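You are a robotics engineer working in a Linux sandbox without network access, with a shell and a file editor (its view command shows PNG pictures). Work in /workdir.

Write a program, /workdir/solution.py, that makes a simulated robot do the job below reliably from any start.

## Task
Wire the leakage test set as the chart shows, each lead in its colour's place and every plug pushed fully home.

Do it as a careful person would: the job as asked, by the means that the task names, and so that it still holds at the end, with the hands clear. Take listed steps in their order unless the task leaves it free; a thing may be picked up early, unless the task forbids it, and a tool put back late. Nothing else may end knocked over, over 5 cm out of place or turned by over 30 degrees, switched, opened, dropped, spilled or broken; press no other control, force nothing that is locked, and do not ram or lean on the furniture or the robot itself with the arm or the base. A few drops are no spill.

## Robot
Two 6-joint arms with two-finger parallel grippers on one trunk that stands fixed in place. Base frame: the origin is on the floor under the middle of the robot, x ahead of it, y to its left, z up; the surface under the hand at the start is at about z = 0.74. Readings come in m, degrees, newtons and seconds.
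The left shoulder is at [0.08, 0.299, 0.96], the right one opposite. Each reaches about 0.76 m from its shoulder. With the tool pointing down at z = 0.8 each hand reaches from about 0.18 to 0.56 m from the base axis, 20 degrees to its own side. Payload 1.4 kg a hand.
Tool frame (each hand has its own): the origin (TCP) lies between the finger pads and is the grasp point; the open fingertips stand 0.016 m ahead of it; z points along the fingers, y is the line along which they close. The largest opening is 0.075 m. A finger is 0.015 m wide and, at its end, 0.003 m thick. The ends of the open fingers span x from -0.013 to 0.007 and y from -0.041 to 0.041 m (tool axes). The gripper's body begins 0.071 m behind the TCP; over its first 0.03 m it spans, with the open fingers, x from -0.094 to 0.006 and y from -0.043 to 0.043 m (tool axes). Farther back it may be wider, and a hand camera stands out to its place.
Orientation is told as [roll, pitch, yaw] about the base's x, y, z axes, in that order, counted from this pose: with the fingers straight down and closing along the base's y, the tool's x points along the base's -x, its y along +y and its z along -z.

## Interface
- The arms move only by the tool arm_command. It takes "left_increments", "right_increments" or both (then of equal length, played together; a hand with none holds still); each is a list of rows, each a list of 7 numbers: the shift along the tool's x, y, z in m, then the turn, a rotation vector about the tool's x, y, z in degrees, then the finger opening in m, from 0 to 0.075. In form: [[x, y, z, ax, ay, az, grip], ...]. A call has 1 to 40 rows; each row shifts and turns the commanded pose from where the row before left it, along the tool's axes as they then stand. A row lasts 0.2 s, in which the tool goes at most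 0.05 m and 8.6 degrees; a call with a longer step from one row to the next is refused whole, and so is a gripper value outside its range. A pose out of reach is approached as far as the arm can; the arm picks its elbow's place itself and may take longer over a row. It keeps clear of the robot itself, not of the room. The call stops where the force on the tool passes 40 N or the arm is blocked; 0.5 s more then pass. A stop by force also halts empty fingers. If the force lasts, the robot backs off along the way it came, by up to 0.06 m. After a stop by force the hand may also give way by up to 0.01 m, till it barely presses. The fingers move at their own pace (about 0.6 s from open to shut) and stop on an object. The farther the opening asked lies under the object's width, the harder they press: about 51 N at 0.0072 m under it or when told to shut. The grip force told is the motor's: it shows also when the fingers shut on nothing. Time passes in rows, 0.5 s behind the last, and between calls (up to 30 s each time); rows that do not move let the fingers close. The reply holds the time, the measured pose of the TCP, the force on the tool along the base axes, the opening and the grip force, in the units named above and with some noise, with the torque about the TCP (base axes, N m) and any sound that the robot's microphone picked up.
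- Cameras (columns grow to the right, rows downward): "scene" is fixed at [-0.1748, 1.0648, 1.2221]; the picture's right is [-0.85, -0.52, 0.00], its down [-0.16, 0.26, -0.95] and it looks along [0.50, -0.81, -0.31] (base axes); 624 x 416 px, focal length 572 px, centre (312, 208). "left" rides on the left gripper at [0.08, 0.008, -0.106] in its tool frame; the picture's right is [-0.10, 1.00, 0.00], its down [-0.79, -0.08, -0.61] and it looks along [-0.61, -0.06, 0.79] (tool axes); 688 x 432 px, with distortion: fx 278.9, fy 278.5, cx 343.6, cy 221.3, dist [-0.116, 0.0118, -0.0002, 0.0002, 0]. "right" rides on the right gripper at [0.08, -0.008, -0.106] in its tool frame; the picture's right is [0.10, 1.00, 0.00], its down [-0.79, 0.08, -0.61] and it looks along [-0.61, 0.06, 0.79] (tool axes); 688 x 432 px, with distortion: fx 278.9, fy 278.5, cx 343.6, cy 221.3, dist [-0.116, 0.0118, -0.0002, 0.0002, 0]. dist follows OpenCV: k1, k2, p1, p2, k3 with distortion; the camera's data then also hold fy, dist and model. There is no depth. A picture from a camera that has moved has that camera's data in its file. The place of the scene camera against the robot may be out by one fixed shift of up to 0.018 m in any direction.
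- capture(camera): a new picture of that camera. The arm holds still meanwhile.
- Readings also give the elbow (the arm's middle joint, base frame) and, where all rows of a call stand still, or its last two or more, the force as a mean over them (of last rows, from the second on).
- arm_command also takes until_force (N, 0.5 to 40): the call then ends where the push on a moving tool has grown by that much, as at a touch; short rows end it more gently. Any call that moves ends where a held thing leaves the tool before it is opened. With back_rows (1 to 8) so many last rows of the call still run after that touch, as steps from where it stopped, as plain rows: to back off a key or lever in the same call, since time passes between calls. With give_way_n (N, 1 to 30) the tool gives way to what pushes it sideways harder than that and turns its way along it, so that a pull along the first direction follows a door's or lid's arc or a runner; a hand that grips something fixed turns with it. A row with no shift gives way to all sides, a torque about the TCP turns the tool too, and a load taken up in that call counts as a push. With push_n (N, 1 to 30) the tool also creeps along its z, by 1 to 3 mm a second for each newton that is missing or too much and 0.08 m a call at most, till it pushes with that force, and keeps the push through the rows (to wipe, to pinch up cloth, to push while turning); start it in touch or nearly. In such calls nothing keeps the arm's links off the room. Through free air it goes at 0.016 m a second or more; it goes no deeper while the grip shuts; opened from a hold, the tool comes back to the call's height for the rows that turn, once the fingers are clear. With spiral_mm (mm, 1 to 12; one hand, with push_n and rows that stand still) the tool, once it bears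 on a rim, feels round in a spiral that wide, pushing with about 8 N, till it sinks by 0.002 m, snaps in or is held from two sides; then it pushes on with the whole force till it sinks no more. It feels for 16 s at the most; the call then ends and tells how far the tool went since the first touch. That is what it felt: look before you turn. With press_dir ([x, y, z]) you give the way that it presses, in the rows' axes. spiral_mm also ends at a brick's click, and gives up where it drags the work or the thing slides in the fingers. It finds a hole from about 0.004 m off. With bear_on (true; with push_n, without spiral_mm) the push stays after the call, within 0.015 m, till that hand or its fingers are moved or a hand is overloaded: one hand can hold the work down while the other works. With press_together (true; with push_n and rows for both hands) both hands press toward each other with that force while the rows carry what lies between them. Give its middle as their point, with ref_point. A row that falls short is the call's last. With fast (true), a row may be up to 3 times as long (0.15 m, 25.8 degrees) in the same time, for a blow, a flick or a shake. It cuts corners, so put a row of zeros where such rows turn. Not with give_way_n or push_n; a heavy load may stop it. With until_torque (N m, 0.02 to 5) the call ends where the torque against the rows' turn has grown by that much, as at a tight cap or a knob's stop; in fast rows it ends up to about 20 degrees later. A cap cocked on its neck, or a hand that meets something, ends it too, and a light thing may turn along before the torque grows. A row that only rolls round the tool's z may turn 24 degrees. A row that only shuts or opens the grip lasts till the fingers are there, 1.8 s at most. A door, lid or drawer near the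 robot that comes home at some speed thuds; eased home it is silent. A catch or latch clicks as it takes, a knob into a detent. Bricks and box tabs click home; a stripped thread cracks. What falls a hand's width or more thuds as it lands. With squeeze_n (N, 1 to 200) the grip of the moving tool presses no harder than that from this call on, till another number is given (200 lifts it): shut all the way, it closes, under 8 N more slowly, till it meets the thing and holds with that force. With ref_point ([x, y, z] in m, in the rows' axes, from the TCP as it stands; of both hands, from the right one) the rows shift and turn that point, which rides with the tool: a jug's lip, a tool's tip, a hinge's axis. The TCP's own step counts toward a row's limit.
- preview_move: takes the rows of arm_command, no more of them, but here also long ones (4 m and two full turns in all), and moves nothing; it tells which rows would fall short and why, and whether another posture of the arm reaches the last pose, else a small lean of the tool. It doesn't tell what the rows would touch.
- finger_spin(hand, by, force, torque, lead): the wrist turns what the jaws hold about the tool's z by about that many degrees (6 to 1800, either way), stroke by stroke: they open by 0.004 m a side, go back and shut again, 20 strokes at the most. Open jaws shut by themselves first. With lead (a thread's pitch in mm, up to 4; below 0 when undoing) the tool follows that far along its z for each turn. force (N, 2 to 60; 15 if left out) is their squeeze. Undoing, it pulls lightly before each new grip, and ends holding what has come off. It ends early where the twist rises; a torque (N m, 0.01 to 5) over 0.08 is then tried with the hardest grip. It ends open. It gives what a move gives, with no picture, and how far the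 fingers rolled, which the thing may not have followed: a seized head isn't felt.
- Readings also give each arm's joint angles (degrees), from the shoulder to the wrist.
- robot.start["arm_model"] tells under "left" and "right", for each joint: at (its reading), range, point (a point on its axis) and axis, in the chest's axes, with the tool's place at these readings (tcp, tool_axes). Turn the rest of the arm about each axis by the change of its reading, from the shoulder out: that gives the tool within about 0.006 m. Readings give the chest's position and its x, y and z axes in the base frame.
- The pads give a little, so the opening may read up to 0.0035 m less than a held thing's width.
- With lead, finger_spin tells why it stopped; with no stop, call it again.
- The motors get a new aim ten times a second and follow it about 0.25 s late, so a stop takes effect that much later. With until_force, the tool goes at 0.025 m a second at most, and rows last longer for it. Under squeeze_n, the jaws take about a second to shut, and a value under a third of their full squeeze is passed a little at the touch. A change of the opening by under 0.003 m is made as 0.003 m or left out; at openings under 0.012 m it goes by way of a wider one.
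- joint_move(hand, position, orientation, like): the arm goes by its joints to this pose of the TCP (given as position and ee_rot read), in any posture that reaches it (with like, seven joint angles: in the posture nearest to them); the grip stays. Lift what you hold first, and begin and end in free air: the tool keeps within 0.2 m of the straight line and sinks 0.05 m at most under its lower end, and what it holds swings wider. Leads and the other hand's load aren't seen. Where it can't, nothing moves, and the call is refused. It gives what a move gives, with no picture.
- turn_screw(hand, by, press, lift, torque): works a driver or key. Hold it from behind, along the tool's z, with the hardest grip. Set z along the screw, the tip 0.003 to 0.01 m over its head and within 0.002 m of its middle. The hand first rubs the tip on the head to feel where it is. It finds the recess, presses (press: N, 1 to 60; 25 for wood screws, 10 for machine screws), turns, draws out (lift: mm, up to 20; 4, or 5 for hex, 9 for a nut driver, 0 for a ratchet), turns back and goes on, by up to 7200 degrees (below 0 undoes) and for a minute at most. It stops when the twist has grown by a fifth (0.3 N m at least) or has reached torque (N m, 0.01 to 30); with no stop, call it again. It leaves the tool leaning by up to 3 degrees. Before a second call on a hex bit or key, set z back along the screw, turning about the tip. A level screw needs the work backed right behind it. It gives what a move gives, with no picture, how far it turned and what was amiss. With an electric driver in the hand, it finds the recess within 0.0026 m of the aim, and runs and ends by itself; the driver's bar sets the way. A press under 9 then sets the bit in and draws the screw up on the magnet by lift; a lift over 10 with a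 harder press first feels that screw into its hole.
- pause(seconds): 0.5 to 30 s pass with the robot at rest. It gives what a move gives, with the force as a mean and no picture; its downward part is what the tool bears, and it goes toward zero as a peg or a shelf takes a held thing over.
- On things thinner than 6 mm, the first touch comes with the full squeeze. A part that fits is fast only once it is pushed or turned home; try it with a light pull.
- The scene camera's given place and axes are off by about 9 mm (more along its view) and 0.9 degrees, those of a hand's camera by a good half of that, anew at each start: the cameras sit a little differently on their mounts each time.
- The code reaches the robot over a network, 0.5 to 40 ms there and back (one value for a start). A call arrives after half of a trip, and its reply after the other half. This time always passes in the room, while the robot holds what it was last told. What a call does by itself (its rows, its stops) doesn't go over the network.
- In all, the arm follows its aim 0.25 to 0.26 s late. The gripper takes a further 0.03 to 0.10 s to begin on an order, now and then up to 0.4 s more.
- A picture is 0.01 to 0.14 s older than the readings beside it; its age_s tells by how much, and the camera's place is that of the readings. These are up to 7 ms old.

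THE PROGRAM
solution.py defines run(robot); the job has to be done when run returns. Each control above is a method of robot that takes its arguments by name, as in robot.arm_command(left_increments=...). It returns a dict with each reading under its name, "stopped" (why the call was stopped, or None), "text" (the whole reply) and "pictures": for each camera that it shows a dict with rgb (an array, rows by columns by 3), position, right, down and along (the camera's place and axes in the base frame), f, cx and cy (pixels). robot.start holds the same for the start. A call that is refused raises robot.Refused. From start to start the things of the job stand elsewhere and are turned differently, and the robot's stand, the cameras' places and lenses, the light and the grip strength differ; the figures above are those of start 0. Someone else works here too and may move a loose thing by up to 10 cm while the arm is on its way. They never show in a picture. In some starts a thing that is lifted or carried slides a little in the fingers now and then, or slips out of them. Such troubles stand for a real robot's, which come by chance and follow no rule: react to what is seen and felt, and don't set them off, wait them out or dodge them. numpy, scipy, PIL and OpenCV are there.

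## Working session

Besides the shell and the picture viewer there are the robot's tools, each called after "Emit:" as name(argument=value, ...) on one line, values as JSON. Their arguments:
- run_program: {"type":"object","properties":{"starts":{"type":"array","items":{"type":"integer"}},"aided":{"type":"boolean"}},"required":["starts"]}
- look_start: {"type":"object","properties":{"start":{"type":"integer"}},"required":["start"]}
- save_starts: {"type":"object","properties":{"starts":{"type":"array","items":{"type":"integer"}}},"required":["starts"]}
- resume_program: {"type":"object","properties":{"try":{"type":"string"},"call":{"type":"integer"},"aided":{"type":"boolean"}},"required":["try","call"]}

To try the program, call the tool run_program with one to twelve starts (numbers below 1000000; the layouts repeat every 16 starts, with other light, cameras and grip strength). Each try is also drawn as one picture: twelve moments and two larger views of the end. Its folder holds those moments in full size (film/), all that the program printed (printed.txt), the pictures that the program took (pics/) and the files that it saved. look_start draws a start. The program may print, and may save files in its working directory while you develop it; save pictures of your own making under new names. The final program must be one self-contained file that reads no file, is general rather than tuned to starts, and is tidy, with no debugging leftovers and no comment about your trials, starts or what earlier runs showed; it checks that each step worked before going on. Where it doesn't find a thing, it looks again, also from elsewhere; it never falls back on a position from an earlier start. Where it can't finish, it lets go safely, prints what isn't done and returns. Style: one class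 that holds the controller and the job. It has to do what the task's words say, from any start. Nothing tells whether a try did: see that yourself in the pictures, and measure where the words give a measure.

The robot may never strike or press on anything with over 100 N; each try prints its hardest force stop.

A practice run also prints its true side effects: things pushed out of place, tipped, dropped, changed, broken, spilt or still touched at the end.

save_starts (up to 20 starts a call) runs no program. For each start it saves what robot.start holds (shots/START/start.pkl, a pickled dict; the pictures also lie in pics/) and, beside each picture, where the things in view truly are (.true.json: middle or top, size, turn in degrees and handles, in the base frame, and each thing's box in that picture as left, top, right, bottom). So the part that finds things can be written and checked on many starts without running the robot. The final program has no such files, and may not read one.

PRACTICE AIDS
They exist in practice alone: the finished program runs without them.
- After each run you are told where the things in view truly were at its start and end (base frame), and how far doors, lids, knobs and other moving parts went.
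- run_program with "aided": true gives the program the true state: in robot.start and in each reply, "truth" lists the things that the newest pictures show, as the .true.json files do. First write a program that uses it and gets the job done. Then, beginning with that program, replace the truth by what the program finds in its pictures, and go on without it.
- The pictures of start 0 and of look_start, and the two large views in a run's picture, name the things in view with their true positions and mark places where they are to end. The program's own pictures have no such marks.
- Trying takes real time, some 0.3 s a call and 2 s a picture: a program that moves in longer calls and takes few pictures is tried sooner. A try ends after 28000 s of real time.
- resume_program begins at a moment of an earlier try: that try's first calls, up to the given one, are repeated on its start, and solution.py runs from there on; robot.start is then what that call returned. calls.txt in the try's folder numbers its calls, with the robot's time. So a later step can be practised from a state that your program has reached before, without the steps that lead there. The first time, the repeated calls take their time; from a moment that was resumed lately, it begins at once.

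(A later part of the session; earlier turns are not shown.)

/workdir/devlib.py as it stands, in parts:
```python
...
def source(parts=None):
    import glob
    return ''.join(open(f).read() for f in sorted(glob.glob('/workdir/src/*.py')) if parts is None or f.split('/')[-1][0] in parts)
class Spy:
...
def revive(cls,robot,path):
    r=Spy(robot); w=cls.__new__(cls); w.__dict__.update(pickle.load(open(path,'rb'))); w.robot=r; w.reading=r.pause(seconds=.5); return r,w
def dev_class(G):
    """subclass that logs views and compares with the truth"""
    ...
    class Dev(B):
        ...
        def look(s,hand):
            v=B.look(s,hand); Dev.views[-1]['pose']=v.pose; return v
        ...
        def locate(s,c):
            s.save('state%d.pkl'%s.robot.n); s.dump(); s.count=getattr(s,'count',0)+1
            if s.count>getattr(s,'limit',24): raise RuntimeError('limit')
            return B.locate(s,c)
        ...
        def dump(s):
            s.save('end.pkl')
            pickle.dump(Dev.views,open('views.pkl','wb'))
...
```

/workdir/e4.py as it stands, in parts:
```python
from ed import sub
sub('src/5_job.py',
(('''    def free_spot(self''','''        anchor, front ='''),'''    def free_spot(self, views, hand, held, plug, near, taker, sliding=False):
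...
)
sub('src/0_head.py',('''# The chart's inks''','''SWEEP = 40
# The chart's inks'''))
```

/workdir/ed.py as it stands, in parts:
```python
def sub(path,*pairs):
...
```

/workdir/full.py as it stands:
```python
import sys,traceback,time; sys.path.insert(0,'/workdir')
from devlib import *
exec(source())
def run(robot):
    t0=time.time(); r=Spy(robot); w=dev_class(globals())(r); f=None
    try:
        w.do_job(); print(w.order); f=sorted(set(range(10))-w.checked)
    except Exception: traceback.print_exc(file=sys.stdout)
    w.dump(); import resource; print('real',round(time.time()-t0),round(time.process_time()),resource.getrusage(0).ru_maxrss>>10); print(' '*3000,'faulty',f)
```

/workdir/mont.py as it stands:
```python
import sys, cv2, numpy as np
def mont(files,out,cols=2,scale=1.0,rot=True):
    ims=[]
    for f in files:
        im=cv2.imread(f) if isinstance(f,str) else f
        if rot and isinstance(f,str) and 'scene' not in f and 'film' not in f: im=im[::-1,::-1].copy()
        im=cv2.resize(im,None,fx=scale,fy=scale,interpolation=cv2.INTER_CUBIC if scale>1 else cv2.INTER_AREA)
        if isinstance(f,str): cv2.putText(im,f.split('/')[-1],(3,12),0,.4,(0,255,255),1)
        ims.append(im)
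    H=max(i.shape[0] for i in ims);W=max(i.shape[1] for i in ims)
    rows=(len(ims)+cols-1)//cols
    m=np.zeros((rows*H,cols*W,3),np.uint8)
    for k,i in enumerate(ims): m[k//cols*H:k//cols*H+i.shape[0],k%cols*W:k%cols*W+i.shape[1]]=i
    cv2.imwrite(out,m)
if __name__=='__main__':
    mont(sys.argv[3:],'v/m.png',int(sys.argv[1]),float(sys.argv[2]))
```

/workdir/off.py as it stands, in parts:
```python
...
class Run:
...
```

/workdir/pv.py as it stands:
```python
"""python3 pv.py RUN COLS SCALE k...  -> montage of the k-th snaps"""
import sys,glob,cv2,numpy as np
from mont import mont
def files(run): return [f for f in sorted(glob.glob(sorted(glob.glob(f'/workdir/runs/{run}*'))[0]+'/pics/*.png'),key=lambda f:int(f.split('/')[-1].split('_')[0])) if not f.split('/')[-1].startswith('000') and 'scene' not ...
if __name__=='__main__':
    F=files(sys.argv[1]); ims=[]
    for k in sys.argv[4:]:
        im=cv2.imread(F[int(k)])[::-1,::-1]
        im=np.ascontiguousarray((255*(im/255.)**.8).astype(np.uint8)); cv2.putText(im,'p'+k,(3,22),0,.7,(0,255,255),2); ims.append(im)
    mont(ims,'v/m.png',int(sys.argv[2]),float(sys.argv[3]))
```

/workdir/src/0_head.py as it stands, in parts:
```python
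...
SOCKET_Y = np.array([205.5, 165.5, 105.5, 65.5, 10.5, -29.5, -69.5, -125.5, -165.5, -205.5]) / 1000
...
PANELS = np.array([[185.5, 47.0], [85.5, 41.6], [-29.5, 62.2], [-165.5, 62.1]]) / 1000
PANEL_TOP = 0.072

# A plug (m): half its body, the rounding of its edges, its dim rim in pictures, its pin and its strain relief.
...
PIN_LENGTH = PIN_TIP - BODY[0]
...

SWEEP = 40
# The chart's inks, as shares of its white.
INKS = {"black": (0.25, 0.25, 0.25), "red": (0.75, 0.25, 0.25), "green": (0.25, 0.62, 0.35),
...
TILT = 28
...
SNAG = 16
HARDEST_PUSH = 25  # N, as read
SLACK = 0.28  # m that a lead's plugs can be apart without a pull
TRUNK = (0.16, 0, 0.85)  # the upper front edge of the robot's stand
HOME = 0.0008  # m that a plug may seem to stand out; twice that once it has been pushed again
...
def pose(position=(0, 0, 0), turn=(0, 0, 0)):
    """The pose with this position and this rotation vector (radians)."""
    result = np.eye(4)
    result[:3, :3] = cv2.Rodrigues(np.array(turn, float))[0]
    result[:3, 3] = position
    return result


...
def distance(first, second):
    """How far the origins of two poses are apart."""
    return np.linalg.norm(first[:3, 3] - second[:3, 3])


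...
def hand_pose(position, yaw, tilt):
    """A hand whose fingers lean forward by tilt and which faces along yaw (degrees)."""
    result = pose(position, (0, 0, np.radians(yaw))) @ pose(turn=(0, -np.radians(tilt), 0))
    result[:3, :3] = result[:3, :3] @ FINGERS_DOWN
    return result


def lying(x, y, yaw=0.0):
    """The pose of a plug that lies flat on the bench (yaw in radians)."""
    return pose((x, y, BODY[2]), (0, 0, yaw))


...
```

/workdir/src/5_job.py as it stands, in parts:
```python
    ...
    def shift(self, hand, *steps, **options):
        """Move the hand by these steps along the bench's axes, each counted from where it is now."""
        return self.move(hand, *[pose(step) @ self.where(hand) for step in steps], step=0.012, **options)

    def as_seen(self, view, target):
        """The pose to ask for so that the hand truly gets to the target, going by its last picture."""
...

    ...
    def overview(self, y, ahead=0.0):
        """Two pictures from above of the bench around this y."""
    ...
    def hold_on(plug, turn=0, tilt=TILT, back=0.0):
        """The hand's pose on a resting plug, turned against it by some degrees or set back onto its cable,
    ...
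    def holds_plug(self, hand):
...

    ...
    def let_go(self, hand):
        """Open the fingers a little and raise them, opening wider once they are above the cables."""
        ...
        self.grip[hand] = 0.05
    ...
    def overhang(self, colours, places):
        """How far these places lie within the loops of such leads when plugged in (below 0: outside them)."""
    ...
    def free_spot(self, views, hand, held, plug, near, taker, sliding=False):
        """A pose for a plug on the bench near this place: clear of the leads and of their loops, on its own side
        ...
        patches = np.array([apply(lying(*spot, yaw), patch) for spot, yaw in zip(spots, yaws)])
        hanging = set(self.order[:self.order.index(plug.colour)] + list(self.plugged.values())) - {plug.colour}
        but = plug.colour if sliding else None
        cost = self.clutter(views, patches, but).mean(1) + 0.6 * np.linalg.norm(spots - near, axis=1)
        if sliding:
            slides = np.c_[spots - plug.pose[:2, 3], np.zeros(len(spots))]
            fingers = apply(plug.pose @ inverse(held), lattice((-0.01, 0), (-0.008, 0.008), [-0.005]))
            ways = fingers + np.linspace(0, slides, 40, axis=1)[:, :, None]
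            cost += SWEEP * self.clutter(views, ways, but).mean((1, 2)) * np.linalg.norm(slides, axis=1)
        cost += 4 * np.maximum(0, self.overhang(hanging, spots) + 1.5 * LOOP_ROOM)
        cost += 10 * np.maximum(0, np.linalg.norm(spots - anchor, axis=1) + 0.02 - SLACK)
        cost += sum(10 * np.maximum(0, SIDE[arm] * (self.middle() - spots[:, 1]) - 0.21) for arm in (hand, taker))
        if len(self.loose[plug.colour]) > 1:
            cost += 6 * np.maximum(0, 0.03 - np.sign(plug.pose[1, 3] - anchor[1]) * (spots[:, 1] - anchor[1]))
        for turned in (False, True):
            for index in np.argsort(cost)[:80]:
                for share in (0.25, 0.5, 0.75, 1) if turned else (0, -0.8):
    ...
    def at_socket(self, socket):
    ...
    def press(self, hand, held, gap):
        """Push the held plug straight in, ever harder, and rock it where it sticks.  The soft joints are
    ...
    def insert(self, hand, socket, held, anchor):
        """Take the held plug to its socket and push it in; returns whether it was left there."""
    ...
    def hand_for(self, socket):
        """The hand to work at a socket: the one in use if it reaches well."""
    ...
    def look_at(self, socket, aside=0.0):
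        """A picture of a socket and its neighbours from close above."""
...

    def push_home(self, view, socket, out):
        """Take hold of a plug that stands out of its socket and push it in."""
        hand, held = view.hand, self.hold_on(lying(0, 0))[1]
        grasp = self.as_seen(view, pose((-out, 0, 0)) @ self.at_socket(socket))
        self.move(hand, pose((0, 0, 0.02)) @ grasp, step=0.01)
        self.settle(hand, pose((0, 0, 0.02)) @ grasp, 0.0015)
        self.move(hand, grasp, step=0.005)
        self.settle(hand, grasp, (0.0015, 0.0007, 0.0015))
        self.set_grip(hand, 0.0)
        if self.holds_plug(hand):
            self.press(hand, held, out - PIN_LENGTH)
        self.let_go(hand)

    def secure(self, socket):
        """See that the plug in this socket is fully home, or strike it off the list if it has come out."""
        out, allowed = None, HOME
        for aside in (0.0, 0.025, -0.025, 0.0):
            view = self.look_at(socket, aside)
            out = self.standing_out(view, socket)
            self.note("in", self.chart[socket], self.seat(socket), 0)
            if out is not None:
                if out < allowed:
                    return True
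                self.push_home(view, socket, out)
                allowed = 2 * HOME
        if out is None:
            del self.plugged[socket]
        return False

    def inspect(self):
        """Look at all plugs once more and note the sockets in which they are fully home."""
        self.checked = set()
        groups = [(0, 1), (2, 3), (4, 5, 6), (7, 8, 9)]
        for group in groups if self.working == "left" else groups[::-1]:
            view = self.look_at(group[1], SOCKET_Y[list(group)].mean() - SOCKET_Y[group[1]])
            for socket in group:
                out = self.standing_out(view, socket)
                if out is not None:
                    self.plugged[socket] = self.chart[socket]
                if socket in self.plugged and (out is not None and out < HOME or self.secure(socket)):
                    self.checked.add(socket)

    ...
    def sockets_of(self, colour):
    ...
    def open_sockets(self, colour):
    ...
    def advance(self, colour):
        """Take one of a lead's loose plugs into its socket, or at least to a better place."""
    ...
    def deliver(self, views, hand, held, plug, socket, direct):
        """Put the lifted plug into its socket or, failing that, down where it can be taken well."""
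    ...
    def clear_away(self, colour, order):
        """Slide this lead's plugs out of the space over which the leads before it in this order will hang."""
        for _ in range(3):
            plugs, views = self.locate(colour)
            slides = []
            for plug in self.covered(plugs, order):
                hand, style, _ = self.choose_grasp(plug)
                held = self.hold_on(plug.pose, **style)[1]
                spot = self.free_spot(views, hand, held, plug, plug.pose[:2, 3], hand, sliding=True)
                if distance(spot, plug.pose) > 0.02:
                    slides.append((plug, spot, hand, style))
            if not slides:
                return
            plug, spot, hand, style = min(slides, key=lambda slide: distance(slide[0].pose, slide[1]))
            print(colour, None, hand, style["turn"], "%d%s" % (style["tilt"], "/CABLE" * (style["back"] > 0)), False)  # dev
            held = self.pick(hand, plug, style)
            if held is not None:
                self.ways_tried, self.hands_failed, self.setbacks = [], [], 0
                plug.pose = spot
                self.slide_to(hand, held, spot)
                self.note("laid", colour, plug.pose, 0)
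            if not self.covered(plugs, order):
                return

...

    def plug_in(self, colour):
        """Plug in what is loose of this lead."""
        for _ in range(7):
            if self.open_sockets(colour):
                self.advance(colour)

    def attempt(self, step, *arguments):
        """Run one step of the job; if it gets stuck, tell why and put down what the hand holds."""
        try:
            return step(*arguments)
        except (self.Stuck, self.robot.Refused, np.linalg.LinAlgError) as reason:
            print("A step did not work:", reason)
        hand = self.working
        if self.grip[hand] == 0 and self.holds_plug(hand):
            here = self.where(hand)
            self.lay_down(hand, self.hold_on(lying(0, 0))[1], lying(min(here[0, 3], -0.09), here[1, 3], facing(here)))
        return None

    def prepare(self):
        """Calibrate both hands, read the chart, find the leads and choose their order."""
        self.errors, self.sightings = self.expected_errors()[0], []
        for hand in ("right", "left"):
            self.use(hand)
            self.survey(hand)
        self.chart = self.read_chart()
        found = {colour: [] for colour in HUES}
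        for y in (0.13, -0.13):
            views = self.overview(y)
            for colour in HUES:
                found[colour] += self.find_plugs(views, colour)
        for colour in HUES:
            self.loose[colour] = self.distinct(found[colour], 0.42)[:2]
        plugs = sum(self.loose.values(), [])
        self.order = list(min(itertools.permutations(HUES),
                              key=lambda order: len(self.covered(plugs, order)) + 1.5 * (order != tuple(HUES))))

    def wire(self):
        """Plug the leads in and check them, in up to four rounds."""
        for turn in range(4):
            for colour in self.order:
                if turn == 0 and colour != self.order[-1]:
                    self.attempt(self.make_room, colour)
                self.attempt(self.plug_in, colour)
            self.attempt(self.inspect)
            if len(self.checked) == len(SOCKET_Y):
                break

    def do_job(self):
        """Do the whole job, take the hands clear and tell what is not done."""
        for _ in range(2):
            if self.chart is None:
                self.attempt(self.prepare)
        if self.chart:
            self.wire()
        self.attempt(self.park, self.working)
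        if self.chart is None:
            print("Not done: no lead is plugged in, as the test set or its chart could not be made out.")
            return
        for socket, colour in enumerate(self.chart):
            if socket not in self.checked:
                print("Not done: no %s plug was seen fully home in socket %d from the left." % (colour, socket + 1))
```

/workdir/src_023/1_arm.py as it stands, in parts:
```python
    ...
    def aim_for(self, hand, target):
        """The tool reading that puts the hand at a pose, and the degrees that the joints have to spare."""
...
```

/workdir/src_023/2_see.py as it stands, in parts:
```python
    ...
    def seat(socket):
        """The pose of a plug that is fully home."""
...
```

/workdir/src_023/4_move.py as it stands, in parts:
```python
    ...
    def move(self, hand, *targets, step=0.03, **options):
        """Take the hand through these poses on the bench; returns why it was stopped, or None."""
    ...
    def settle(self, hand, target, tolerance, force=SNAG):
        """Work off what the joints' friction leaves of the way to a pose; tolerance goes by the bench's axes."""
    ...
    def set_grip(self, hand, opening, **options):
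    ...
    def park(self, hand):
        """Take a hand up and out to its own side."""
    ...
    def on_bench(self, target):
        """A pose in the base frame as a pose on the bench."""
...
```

```bash
cd /workdir; cat > e5.py <<'EOF'
from ed import sub
sub('src/0_head.py',('''SWEEP = 40
''',''),
('''SLACK = 0.28  # m that a lead's plugs can be apart without a pull
''','''SLACK, LEAD_LENGTH = 0.28, 0.44  # m that a lead's plugs can be apart without a pull, and that it hangs down
'''))
sub('src/5_job.py',
('cost += SWEEP *','cost += 20 *'),
('''                if distance(spot, plug.pose) > 0.02:
''','''                before, after = self.overhang(order[:order.index(colour)], [plug.pose[:, 3], spot[:, 3]])
                if after < before - 0.01:
'''),
(('''    def push_home(self''','''    def secure(self'''),'''    def take_seated(self, view, socket, out=0.0):
        """Shut the fingers on the plug in this socket; returns whether they hold it."""
        hand, grasp = view.hand, self.as_seen(view, pose((-out, 0, 0)) @ self.at_socket(socket))
        self.move(hand, pose((0, 0, 0.02)) @ grasp, step=0.01)
        self.settle(hand, pose((0, 0, 0.02)) @ grasp, 0.0015)
        self.move(hand, grasp, step=0.005)
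        self.settle(hand, grasp, (0.0015, 0.0007, 0.0015))
        self.set_grip(hand, 0.0)
        return self.holds_plug(hand)

'''),
('''                self.push_home(view, socket, out)
''','''                if self.take_seated(view, socket, out):
                    self.press(view.hand, self.hold_on(lying(0, 0))[1], out - PIN_LENGTH)
                self.let_go(view.hand)
'''),
(('''    def inspect(self)''','''            for socket in group:'''),'''    def inspect(self, colours):
        """Look at the plugs of these leads once more and note the sockets in which they are fully home."""
        self.checked = set()
        groups = [[socket for socket in panel if self.chart[socket] in colours] for panel in PANEL_SOCKETS]
        for group in filter(None, groups if self.working == "left" else groups[::-1]):
            middle = group[len(group) // 2]
            view = self.look_at(middle, SOCKET_Y[group].mean() - SOCKET_Y[middle])
'''),
(('''    def plug_in(self''','''    def attempt(self'''),'''    def plug_in(self, colour):
        """Plug in what is loose of this lead, unless its plugs turn out not to be where they seemed to be."""
        mistakes = len(self.mistaken)
        for _ in range(7):
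            if self.open_sockets(colour) and len(self.mistaken) < mistakes + 2:
                self.advance(colour)

    def pull_free(self, colour):
        """Free a plug that cannot be got at: unplug its twin, raise the lead until it hangs clear,
        lower it onto an open place and plug the twin in again."""
        socket, other = sorted(self.sockets_of(colour), key=lambda socket: socket not in self.plugged)
        views = self.overview(SOCKET_Y[[socket, other]].mean())
        view = self.look_at(socket)
        hand, held = view.hand, self.hold_on(lying(0, 0))[1]
        twin = SimpleNamespace(colour=colour, pose=self.seat(socket))
        self.loose[colour] = []
        spot = self.free_spot(views, hand, held, twin, (-0.1, SOCKET_Y[other]), self.hand_for(other))
        if not self.take_seated(view, socket):
            self.let_go(hand)
            return
        self.shift(hand, (-0.05, 0, 0))
        del self.plugged[socket]
        x, y = spot[0, 3], np.clip(spot[1, 3], -0.18, 0.21)
        self.loose[colour] = [twin, SimpleNamespace(colour=colour, pose=lying(x, y))]
        rise, fall = ([hand_pose(place, 0, TILT + 100 * (place[2] - 0.1)) for place in places] for places in (
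            np.linspace((-0.09, SOCKET_Y[socket], 0.1), (x + 0.04, y, LEAD_LENGTH + 0.04), 4),
            np.linspace((x + 0.03, y, LEAD_LENGTH - 0.04), (max(x - 0.1, -0.22), y, 0.15), 4)))
        self.move(hand, *rise, step=0.02, until_force=SNAG)
        self.look(hand)  # dev
        self.move(hand, *fall, step=0.012)
        self.look(hand)  # dev
        self.deliver(views, hand, held, twin, socket, self.holds_plug(hand))

'''),
(('''    def wire(self''','''    def do_job(self'''),'''    def wire(self):
        """Work on the first lead that is not yet home, then check all; one that keeps failing has to wait."""
        tries = dict.fromkeys(self.order, 0)
        while True:
            waiting = [colour for colour in self.order
                       if tries[colour] < 5 and not self.checked.issuperset(self.sockets_of(colour))]
            if not waiting:
                return
            colour = min(waiting, key=lambda colour: tries[colour] // 3)
            if not tries[colour] and colour != self.order[-1]:
                self.attempt(self.make_room, colour)
            tries[colour] += 1
            self.attempt(self.plug_in, colour)
            if len(self.open_sockets(colour)) == 1:
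                self.attempt(self.inspect, [colour])
            if len(self.open_sockets(colour)) == 1:
                self.attempt(self.pull_free, colour)
                self.attempt(self.plug_in, colour)
            self.attempt(self.inspect, [colour for colour in self.order if tries[colour]])

'''),
)
sub('src/0_head.py',('''PANEL_TOP = 0.072
''','''PANEL_TOP, PANEL_SOCKETS = 0.072, ((0, 1), (2, 3), (4, 5, 6), (7, 8, 9))
'''))
EOF
python3 e5.py; ls runs/024_start15/state*; grep -n "" runs/024_start15/trace.txt | grep -E ":(18[0-9]|19[0-9]) " | cut -c1-120
cat > solution.py <<'EOF'
import sys,traceback,time; sys.path.insert(0,'/workdir')
from devlib import *
exec(source())
def run(robot):
    r,w=revive(dev_class(globals()),robot,'/workdir/runs/024_start15/end.pkl'); w.count=0
    try:
        w.pull_free('black'); w.plug_in('black'); w.overview(.12)
    except Exception: traceback.print_exc(file=sys.stdout)
    w.dump()
EOF
```

```text
runs/024_start15/state116.pkl
runs/024_start15/state120.pkl
runs/024_start15/state147.pkl
runs/024_start15/state185.pkl
runs/024_start15/state202.pkl
runs/024_start15/state251.pkl
runs/024_start15/state299.pkl
runs/024_start15/state347.pkl
runs/024_start15/state53.pkl
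runs/024_start15/state75.pkl
runs/024_start15/state96.pkl
162:180 263.5 l lean<press<insert<deliver 10 [-29.5 206.9  38.5] [-1  0  2] g13.0 
163:181 264.6 l set_grip<let_go<deliver<advance 2 [-27.2 206.8  39.1] [0 0 0] g23.8 
164:182 265.7 l follow<move<shift<let_go 3 [-26.6 206.8  53.4] [ 0  0 -1] g23.8 
165:183 267.3 l follow<move<shift<let_go 5 [-32.9 207.6  97.6] [ 0  0 -1] g49.9 
166:184 268.6 l follow<move<travel<look_at 4 [-38.1 204.6 100. ] [-1  1  0] g23.8 
168:186 271.5 l follow<move<travel<overview 9 [-199.2   72.9  150.4] [-2  2  0] g74.9 
170:188 273.2 l follow<move<travel<overview 6 [-129.5  143.2  149.3] [-2  1  0] g74.9 
172:190 276.3 l follow<move<travel<overview 5 [-171.2  136.   149.7] [ 2 -2  1] g74.9 
174:192 278.1 l follow<move<travel<overview 6 [-100.2  203.7  151.8] [-4  1 -1] g74.9 
176:194 281.1 l follow<move<travel<overview 9 [-253.    57.3  150.7] [-1  1  0] g74.9 
178:196 282.8 l follow<move<travel<overview 6 [-176.2  124.   148.7] [-1  2  0] g74.9 
180:198 288.1 l follow<park<use<advance 12 [-265.6  492.6  239.6] [-2 -1 -1] g74.9 
181:199 292.6 r follow<move<travel<close_look 18 [-264.6   41.1   84.7] [-2 -2  0] g23.8 
```

Emit:
resume_program(try="024_start15", call=399, aided=true)

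```text
start 15: the program ran to its end; ended at 760 s after 84 calls; force stops 0; side effects: none; picture: runs/025_start15/film.png
truly, at the start (base frame, m): blue test lead middle [0.287, 0.076, 0.743]; blue banana plug middle [0.391, 0.136, 0.747], turned -71.0 degrees; blue banana plug middle [0.406, 0.092, 0.747], turned -71.0 degrees; black test lead middle [0.376, 0.112, 0.744]; black banana plug middle [0.496, 0.129, 0.747], turned -96.0 degrees; black banana plug middle [0.491, 0.083, 0.747], turned -96.0 degrees; green test lead middle [0.354, 0.003, 0.743]; green banana plug middle [0.471, 0.032, 0.747], turned -87.0 degrees; green banana plug middle [0.473, -0.014, 0.747], turned -87.0 degrees; red test lead middle [0.357, -0.091, 0.743]; red banana plug middle [0.475, -0.113, 0.747], turned -112.0 degrees; red banana plug middle [0.458, -0.156, 0.747], turned -112.0 degrees; yellow test lead middle [0.339, -0.267, 0.743]; yellow banana plug middle [0.459, -0.264, 0.747], turned -100.0 degrees; yellow banana plug middle [0.451, -0.31, 0.747], turned -100.0 degrees; green pointer knob middle [0.36, -0.36, 0.749], turned -75.0 degrees
truly, at the end (base frame, m): blue test lead middle [0.266, 0.078, 0.743]; blue banana plug middle [0.38, 0.084, 0.747], turned -98.0 degrees; blue banana plug middle [0.372, 0.116, 0.747], turned -64.0 degrees; black test lead middle [0.426, 0.032, 0.764]; black banana plug middle [0.532, -0.062, 0.78], turned 90.0 degrees; black banana plug middle [0.532, 0.133, 0.78], turned -90.0 degrees; green test lead middle [0.349, 0.054, 0.743]; green banana plug middle [0.472, 0.174, 0.747], turned -40.0 degrees; green banana plug middle [0.425, -0.045, 0.747], turned -108.0 degrees; red test lead middle [0.357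, -0.091, 0.743]; red banana plug middle [0.475, -0.113, 0.747], turned -112.0 degrees; red banana plug middle [0.458, -0.156, 0.747], turned -112.0 degrees; yellow test lead middle [0.339, -0.267, 0.743]; yellow banana plug middle [0.459, -0.264, 0.747], turned -100.0 degrees; yellow banana plug middle [0.451, -0.31, 0.747], turned -100.0 degrees
   [extra] 12 {'heard': 'pop'}
   [short] 13 (row 23: the arm can't take that pose from this posture; short by 0.011 m and 1.0 degrees)
   [short] 14  (row 1: the arm can't take that pose from this posture; short by 0.016 m and 1.0 degrees)
   [short] 16  (row 1: the arm can't take that pose from this posture; short by 0.007 m and 0.0 degrees)
   slide 1.5 -0.57
 near black n20 p5 [-51.  204.7  40.4] h0 p0.1 q0.000 gap13.0 err [-0.5  0.7  0.4] 0 tilt 89
   slide 1.5 -0.35
 near black n22 p6 [-36.7 205.9  40.4] h0 p0.4 q0.000 gap13.0 err [-0.2  0.9  0.4] 0 tilt 89
   [extra] 31 {'heard': 'snap'}
   press 0/0/0:1.8(-2,1,1) 4/0/0:4.5(-2,-1,1) 7/0/0:10.2(-5,0,0) 10/0/0:12.1(-13,1,1) 12/0/0:12.6(-14,-0,2) 14/0/0:12.8(-18,-0,1) 16/0/0:13.2(-17,-3,3) 18/0/0:13.8(-22,1,1) 18/-2/0:17.9(-19,-1,-1) 18/2/0:18.0(-22,0,-3) True
   out 0 [[0.8571, -0.0004], [0.8831, -0.0003], [0.4416, 0.0079], [0.4156, 0.0089]]
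 in black n38 p7 [-16.  205.5  40. ] h0 p0.0 q0.000 gap24.0 err [ 0.5  0.5 -0. ] 0 tilt 89
 found black n42 p9 [-117.4   82.9    7.2] h-24 p0.4 q0.864 gap75.0 err [0.3 0.4 0.2] -1 tilt 90
black 4 right 0 28 True
 flat black n47 p11 [-117.6   82.5    7.2] h-23 p1.0 q0.857 gap23.8 err [0.2 0.1 0.4] -0 tilt 90
 hover black n47 p11 [-117.6   82.5    7.2] h-23 p1.0 q0.786 gap23.8 err [0.2 0.1 0.4] -0 tilt 90
   way [0.   0.02 0.02 0.04 0.04 0.04 0.04 0.04 0.05 0.05 0.03 0.04 0.04 0.05 0.05]
 shut black n54 p12 [-117.6   82.3    7.2] h-24 p1.0 q0.005 gap13.0 err [ 0.2 -0.1  0.4] -1 tilt 90
 lifted black n56 p13 [-125.8   84.6   42.9] h-24 p0.9 q0.000 gap13.0 err [-0.   0.2  0. ] -1 tilt 90
   slide 0.2 -0.22
   hidden 0.00 0.02 1.62
   slide 0.5 -0.52
 near black n58 p14 [-53.4  12.3  44.3] h-0 p0.4 q0.000 gap13.0 err [0.1 0.2 0.4] -0 tilt 90
   slide 0.5 -0.37
 near black n63 p15 [-37.1  10.7  39.1] h0 p-0.2 q0.000 gap13.0 err [-0.6 -0.3  0.1] 0 tilt 89
   slide 0.5 -0.38
 near black n66 p16 [-36.7   9.9  40. ] h-0 p0.1 q0.000 gap13.0 err [-0.2 -0.1  0. ] -0 tilt 89
   [extra] 73 {'heard': 'snap'}
   press 0/0/0:1.2(-2,-1,-0) 4/0/0:4.7(-1,2,-2) 7/0/0:6.4(-7,-1,-2) 10/0/0:11.2(-6,0,-3) 12/0/0:12.5(-9,1,1) 14/0/0:13.4(-16,-5,-0) 16/0/0:17.8(-13,4,0) 18/0/0:18.3(-22,-1,-1) True
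   out 4 [[0.8182, -0.0009], [0.8312, -0.0008], [0.8831, -0.0003], [0.4026, 0.0093]]
 in black n80 p17 [-16.   10.5  40. ] h0 p0.0 q0.000 gap23.8 err [ 0.5  0.5 -0. ] 0 tilt 89
```

```bash
cd /workdir; head -20 runs/025_start15/trace.txt | cut -c1-130; python3 pv.py 025_start15 3 0.8 0 2 3 4 5 8
```

```text
2 625.1 l follow<move<travel<overview 6 [-200.6   74.1  149.9] [ 1 -1  1] g74.6 
   look 179 0.9
4 626.9 l follow<move<travel<overview 6 [-129.1  144.   148.4] [-4  3  0] g74.6 
   look 238 0.8
6 629.1 l follow<move<travel<look_at 7 [-40.1 203.1  98.3] [-1  0 -1] g23.8 
   look 258 0.7
8 631.0 l follow<move<take_seated<pull_free 6 [-30.6 206.7  58.4] [-1  0  1] g23.8 
9 632.8 l follow<move<take_seated<pull_free 6 [-30.3 204.9  38.2] [-1  0  1] g23.8 
10 633.7 l follow<move<settle<take_seated 2 [-30.5 205.8  37.3] [ 4 -2 -1] g23.8 
11 634.8 l set_grip<take_seated<pull_free 2 [-31.  206.1  36.9] [0 0 0] g13.1 
12 636.5 l follow<move<shift<pull_free 6 [-80.3 205.9  37.3] [ 3 -2  1] g13.0 
13 653.4 l follow<move<pull_free 27 [-41.6  68.  416.1] [-1  1  0] g13.0 out of reach
14 654.1 l follow<move<pull_free 5 [-42.   67.7 417.2] [0 0 0] g13.0 out of reach
   look 0 0.0
16 654.9 l follow<move<pull_free 28 [-42.7  65.5 414.5] [0 0 0] g13.0 out of reach
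17 660.6 l follow<move<pull_free 26 [-170.    39.9  149.5] [-1  2  0] g13.0 
   look 321 1.0
19 674.3 l follow<move<carry<insert 21 [-64.6 205.6  37.2] [-1  0 -1] g13.0 
   look 228 1.0
21 675.5 l follow<move<line_up<insert 3 [-50.8 206.8  36.7] [-4  2  2] g13.0 
```

View /workdir/v/m.png

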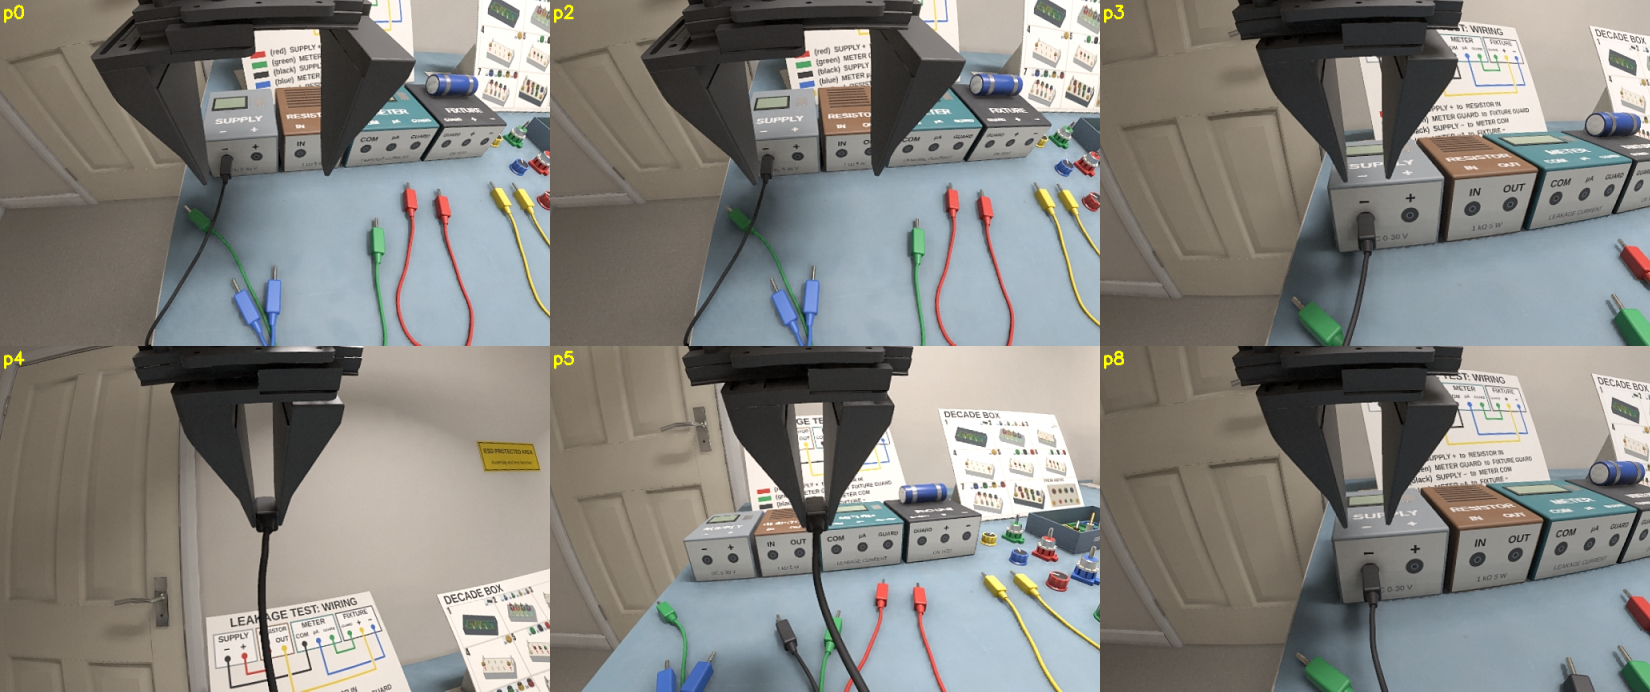

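```bash
cd /workdir; cat > t32.py <<'EOF'
from off import *
for run in ('024_start103','024_start15','024_start4'):
    r=Run(run); w=r.w; print(run,w.errors[:3],w.middle(),w.on_bench(pose(TRUNK))[0,3])
    for hand,y in (('left',.2),('left',0.04),('left',-.05),('right',-.18),('right',-.03),('right',.05)):
        away=np.degrees(np.arctan2(y-w.middle()-.3*SIDE[hand],.35)); o=[]
        for a,b in ((0,44),(1,44),(1,55),(1,65)):
            o.append([int(w.aim_for(hand,hand_pose((x,y,z),a*away*(z-.1)/.44,28+b*(z-.1)/.44))[1]) for x,z in ((-.06,.22),(-.06,.35),(-.06,.48),(-.14,.32),(-.18,.23))])
        print(hand,y,int(away),*o)
EOF
OMP_NUM_THREADS=1 python3 t32.py; tail -3 runs/023_start103/calls.txt; awk '{ if ($4=="capture") printf "%s:%s ", $1, int($2) }' runs/023_start103/calls.txt | cut -c1500-
```

```text
024_start103 [0.484  0.1329 0.7395] -0.13178778199192487 -0.3257078003131133
left 0.2 5 [55, 51, 43, 46, 39] [55, 52, 43, 47, 39] [52, 61, 59, 50, 36] [48, 55, 57, 45, 33]
left 0.04 -20 [59, 49, 40, 44, 47] [61, 52, 44, 48, 45] [57, 62, 61, 54, 42] [54, 58, 61, 49, 39]
left -0.05 -31 [54, 43, 34, 39, 45] [58, 52, 45, 49, 51] [63, 63, 63, 57, 53] [65, 65, 70, 56, 50]
right -0.18 35 [49, 38, 27, 35, 42] [54, 49, 42, 47, 49] [58, 60, 61, 55, 52] [63, 68, 74, 56, 54]
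right -0.03 48 [18, -90, -90, 12, 25] [33, 30, -3, 41, 39] [40, 45, 38, 52, 44] [45, 56, 55, 52, 48]
right 0.05 54 [-90, -90, -90, -90, -90] [-90, -90, -90, 11, 21] [-90, 9, 2, 30, 28] [-90, 31, 35, 42, 34]
024_start15 [ 0.5445 -0.061   0.7386] 0.06407061327425684 -0.3830448175809321
left 0.2 -25 [55, 47, 36, 46, 52] [58, 51, 43, 51, 55] [63, 62, 62, 59, 53] [67, 70, 75, 57, 49]
left 0.04 -42 [35, 13, -90, 30, 38] [43, 37, 11, 48, 48] [49, 51, 42, 58, 53] [53, 61, 58, 60, 56]
left -0.05 -49 [-90, -90, -90, -90, 21] [-90, -90, -90, 31, 38] [7, 24, 15, 44, 43] [19, 39, 40, 53, 48]
right -0.18 9 [57, 49, 40, 48, 49] [57, 49, 41, 49, 48] [62, 60, 59, 56, 45] [64, 66, 72, 52, 42]
right -0.03 30 [49, 41, 25, 42, 48] [53, 48, 37, 49, 52] [58, 59, 57, 57, 56] [62, 70, 71, 62, 55]
right 0.05 39 [40, 31, -90, 34, 41] [46, 45, 23, 47, 49] [52, 57, 48, 56, 53] [57, 67, 64, 61, 57]
024_start4 [0.4861 0.0318 0.7403] -0.031670904772539706 -0.3261801518820093
left 0.2 -11 [58, 49, 40, 45, 42] [58, 50, 41, 46, 41] [54, 59, 58, 52, 38] [51, 57, 59, 47, 35]
left 0.04 -33 [52, 41, 31, 37, 44] [56, 50, 43, 48, 50] [60, 61, 61, 56, 53] [65, 67, 71, 57, 52]
left -0.05 -42 [41, 30, -90, 29, 37] [49, 48, 32, 47, 47] [54, 59, 54, 56, 51] [59, 65, 69, 54, 52]
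right -0.18 23 [57, 46, 37, 42, 47] [59, 50, 42, 47, 48] [61, 60, 59, 54, 45] [58, 61, 65, 51, 42]
right -0.03 40 [44, 32, -90, 30, 38] [51, 48, 36, 47, 47] [55, 60, 56, 56, 51] [60, 65, 71, 55, 52]
right 0.05 47 [30, -90, -90, 17, 28] [41, 36, 11, 43, 42] [46, 50, 42, 53, 46] [51, 60, 59, 53, 50]
840 1367.0 s arm_command
841 1367.1 s capture
842 1369.6 s arm_command
 741:1189 743:1191 745:1195 747:1197 749:1202 751:1204 753:1209 755:1211 757:1216 759:1218 761:1225 763:1226 765:1236 767:1238 769:1241 771:1243 773:1247 775:1248 777:1253 779:1255 781:1260 783:1262 785:1266 787:1268 789:1276 791:1278 793:1280 795:1283 797:1285 799:1287 801:1293 803:1295 805:1299 807:1301 809:1305 811:1307 813:1312 815:1314 817:1319 819:1320 821:1326 823:1328 825:1334 827:1336 830:1343 832:1345 834:1355 837:1362 839:1365 841:1367 
```

```bash
cd /workdir; cat > e6.py <<'EOF'
from ed import sub
sub('src/5_job.py',
('''    def pull_free(self''','''    def raised(self, hand, place):
        """The hand's pose at a place over the bench: the higher, the more it points away from its shoulder."""
        away = np.degrees(np.arctan2(place[1] - self.middle() - 0.3 * SIDE[hand], 0.35))
        share = (place[2] - 0.1) / LEAD_LENGTH
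        return hand_pose(place, share * away, TILT + share * 55)

    def pull_free(self'''),
(('''        rise, fall = (''','''        self.deliver(views, hand, held, twin'''),'''        rise = np.linspace((-0.09, SOCKET_Y[socket], 0.1), (x + 0.04, y, LEAD_LENGTH + 0.05), 4)
        fall = np.linspace((x + 0.03, y, LEAD_LENGTH - 0.04), (max(x - 0.1, -0.22), y, 0.15), 4)
        if not self.move(hand, *[self.raised(hand, place) for place in rise], step=0.02, until_force=SNAG):
            self.move(hand, *[self.raised(hand, place) for place in fall], step=0.012)
        self.look(hand)  # dev
'''),
)
EOF
python3 e6.py
cat > solution.py <<'EOF'
import sys,traceback,time; sys.path.insert(0,'/workdir')
from devlib import *
exec(source())
def run(robot):
    r,w=revive(dev_class(globals()),robot,'/workdir/runs/024_start103/end.pkl'); w.count=0
    w.plugged={s:c for s,c in enumerate(w.chart) if s!=4}; w.loose={c:[] for c in HUES}
    for h in HANDS: w.grip[h]=w.gap(h)
    w.working='left'; w.park('right')
    try:
        w.pull_free('black'); w.overview(0.05); w.plug_in('black'); w.inspect(list(HUES)); print(w.checked); w.overview(.05)
    except Exception: traceback.print_exc(file=sys.stdout)
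    w.dump(); print(' '*3000)
EOF
```

```text
(no output)
```

Emit:
resume_program(try="023_start103", call=842, aided=true)

```text
start 103: the program ran to its end; ended at 1650 s after 170 calls; force stops 0; side effects: none; picture: runs/026_start103/film.png
truly, at the start (base frame, m): blue test lead middle [0.238, 0.28, 0.744]; blue banana plug middle [0.339, 0.351, 0.747], turned -68.0 degrees; blue banana plug middle [0.35, 0.308, 0.747], turned -62.0 degrees; black test lead middle [0.242, 0.255, 0.746]; black banana plug middle [0.364, 0.254, 0.747], turned -101.0 degrees; black banana plug middle [0.352, 0.21, 0.747], turned -101.0 degrees; green test lead middle [0.26, 0.119, 0.744]; green banana plug middle [0.376, 0.151, 0.747], turned -86.0 degrees; green banana plug middle [0.379, 0.105, 0.747], turned -86.0 degrees; red test lead middle [0.267, 0.06, 0.743]; red banana plug middle [0.387, 0.063, 0.747], turned -100.0 degrees; red banana plug middle [0.379, 0.017, 0.747], turned -100.0 degrees; yellow test lead middle [0.305, -0.07, 0.743]; yellow banana plug middle [0.422, -0.043, 0.747], turned -88.0 degrees; yellow banana plug middle [0.423, -0.089, 0.747], turned -88.0 degrees; dial panel middle [0.33, -0.388, 0.768], turned -90.0 degrees
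truly, at the end (base frame, m): blue test lead middle [0.381, 0.027, 0.784]; blue banana plug middle [0.482, -0.078, 0.78], turned -110.0 degrees; blue banana plug middle [0.482, 0.098, 0.78], turned 90.0 degrees; black test lead middle [0.38, 0.231, 0.775]; black banana plug middle [0.482, 0.333, 0.78], turned -90.0 degrees; black banana plug middle [0.482, 0.138, 0.78], turned -90.0 degrees; green test lead middle [0.367, 0.021, 0.759]; green banana plug middle [0.482, 0.058, 0.78], turned -90.0 degrees; green banana plug middle [0.482, 0.002, 0.78], turned -90.0 degrees; red test lead middle [0.369, 0.262, 0.758]; red banana plug middle [0.482, 0.293, 0.78], turned -90.0 degrees; red banana plug middle [0.482, 0.233, 0.78], turned -90.0 degrees; yellow test lead middle [0.382, 0.078, 0.764]; yellow banana plug middle [0.482, 0.193, 0.78], turned -89.0 degrees; yellow banana plug middle [0.482, -0.038, 0.78], turned -90.0 degrees; dial panel middle [0.33, -0.388, 0.768], turned -90.0 degrees
```

```bash
cd /workdir; python3 sm.py 026; grep -n "extra\|stop\|short" runs/026_start103/printed.txt; head -24 runs/026_start103/trace.txt | cut -c1-130; python3 pv.py 026_start103 3 0.9 1 4 5 9 10 -2
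```

```text
== 026_start103
 12 {'heard': 'pop'} |1 1 0 F19/14 d19.9
black 4 l t0/0 VIA n60 p15 h-16 q0.62 ERR[-1.3, 0.8, 3.2] HID0.02/0.36/1.44 laid[-193.5 63.2 10.2]
black 4 l t-30/0/CABLE VIA n86 p23 h-17 q0.55 laid[-165.7 50. 7. ]
black 4 l t-30/28 n106 p27 h-17 q0.25
black 4 l t-30/28 n130 p39 h-17 q0.44 SL3.2/-0.65 SL3.2/-0.15 SL3.2/-0.15 |-3 0 1 F16/7 d16.1 OUT4:0.62/-0.7
{0, 1, 2, 3, 4, 5, 6, 7, 8, 9}
1:   [extra] 12 {'heard': 'pop'}
8:   [extra] 37 {'heard': 'snap'}
48:   [extra] 151 {'heard': 'snap'}
2 1371.8 r follow<park 3 [-212.9 -546.5  237.7] [ 1 -1  1] g24.4 
3 1374.7 l follow<move<travel<overview 10 [-201.5   72.1  150.8] [-2  0 -1] g75.0 
   look 68 0.9
5 1376.5 l follow<move<travel<overview 6 [-128.6  145.1  149.4] [1 1 0] g75.0 
   look 101 0.5
7 1378.8 l follow<move<travel<look_at 7 [-38.3 204.7  96.9] [1 0 1] g24.2 
   look 138 0.7
9 1380.8 l follow<move<take_seated<pull_free 6 [-30.9 204.7  58.5] [1 0 1] g24.2 
10 1382.6 l follow<move<take_seated<pull_free 6 [-28.5 204.3  37.5] [0 0 1] g24.2 
11 1383.7 l set_grip<take_seated<pull_free 2 [-28.4 204.3  37.2] [-1  0  1] g13.0 
12 1385.5 l follow<move<shift<pull_free 6 [-78.6 204.3  36.6] [1 0 0] g12.8 
13 1405.7 l follow<move<pull_free 28 [-114.5   49.5  489. ] [0 0 0] g12.8 
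14 1412.8 l follow<move<pull_free 33 [-217.7   49.1  151.1] [1 1 1] g12.8 
   look 150 0.2
16 1429.2 l follow<move<carry<insert 23 [-64.7 204.1  38.1] [0 0 1] g12.8 
   look 125 0.8
18 1430.5 l follow<move<line_up<insert 3 [-51.6 204.8  37.2] [-2  1  1] g12.8 
19 1431.4 l follow<move<settle<line_up 2 [-50.7 205.   36.5] [-2 -1  0] g12.8 
20 1432.4 l follow<move<settle<line_up 2 [-51.  204.9  36.8] [ 0  1 -1] g12.8 
21 1433.3 l follow<move<settle<line_up 2 [-51.2 204.7  37.3] [ 0  1 -1] g12.8 
   look 118 0.7
23 1434.4 l follow<move<line_up<insert 2 [-50.5 205.   38.2] [ 1  1 -1] g12.8 
   look 122 0.6
25 1435.8 l lean<press<insert<deliver 4 [-44.8 205.6  38.4] [-2  0  0] g12.8 
```

View /workdir/v/m.png

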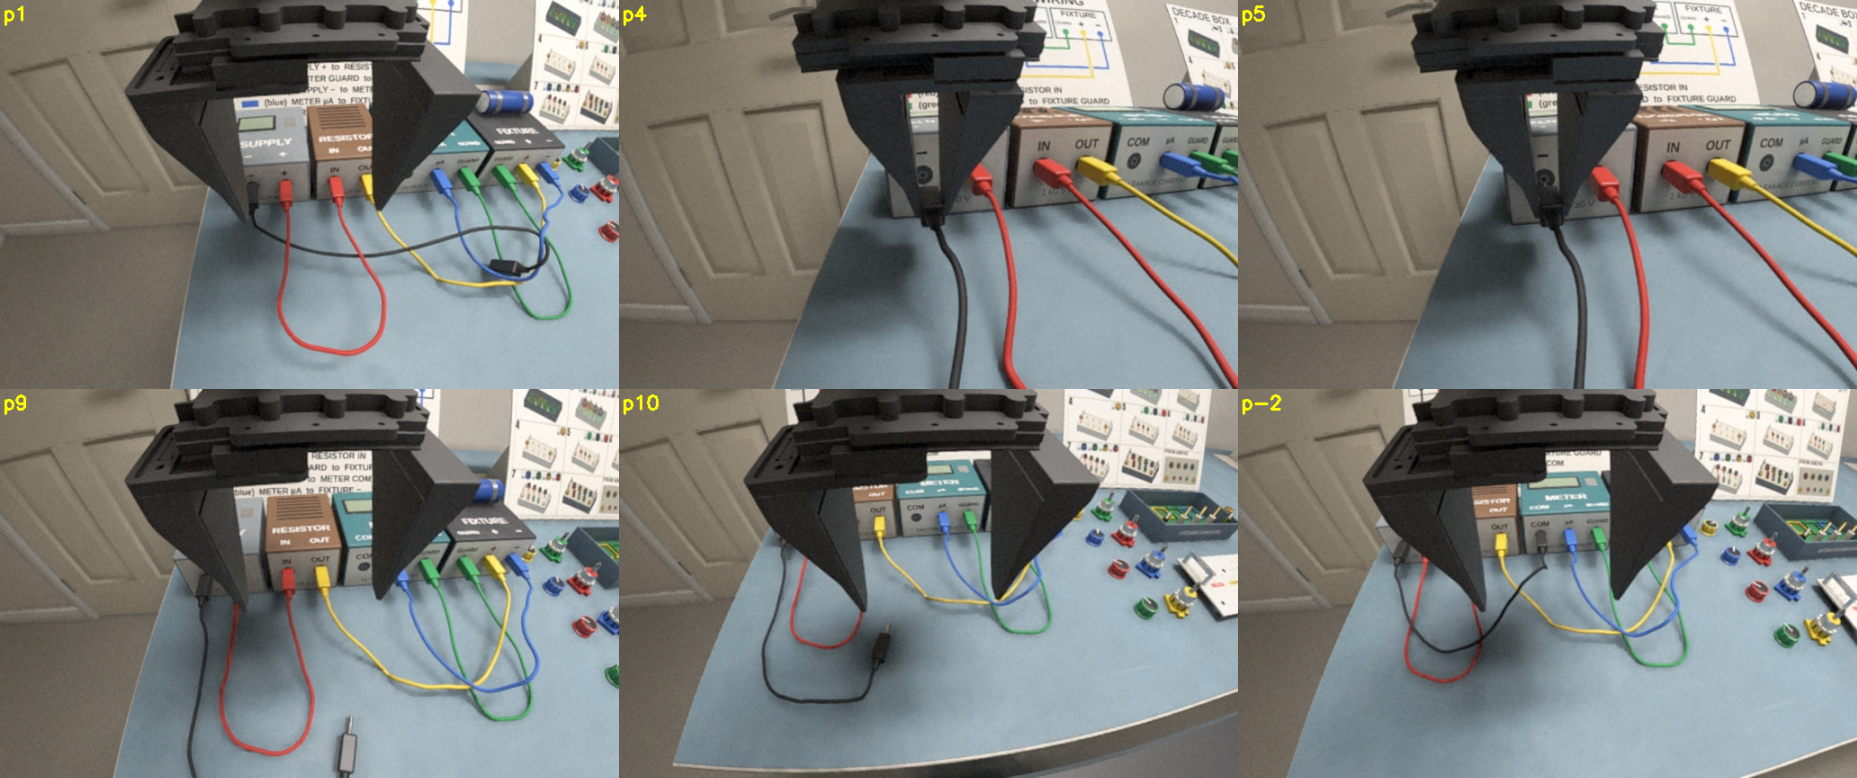

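```bash
cd /workdir; python3 - <<'EOF'
from ed import sub
sub('src/5_job.py',('(x + 0.04, y, LEAD_LENGTH + 0.05)','(x + 0.07, y, LEAD_LENGTH + 0.05)'),('(x + 0.03, y, LEAD_LENGTH - 0.04), (max(x - 0.1, -0.22), y, 0.15)','(x + 0.07, y, LEAD_LENGTH - 0.04), (max(x - 0.07, -0.22), y, 0.15)'),
('''        self.look(hand)  # dev
        self.deliver''','''        self.deliver'''))
sub('devlib.py',("'limit',24","'limit',36"))
EOF
cp full.py solution.py
```

```text
(no output)
```

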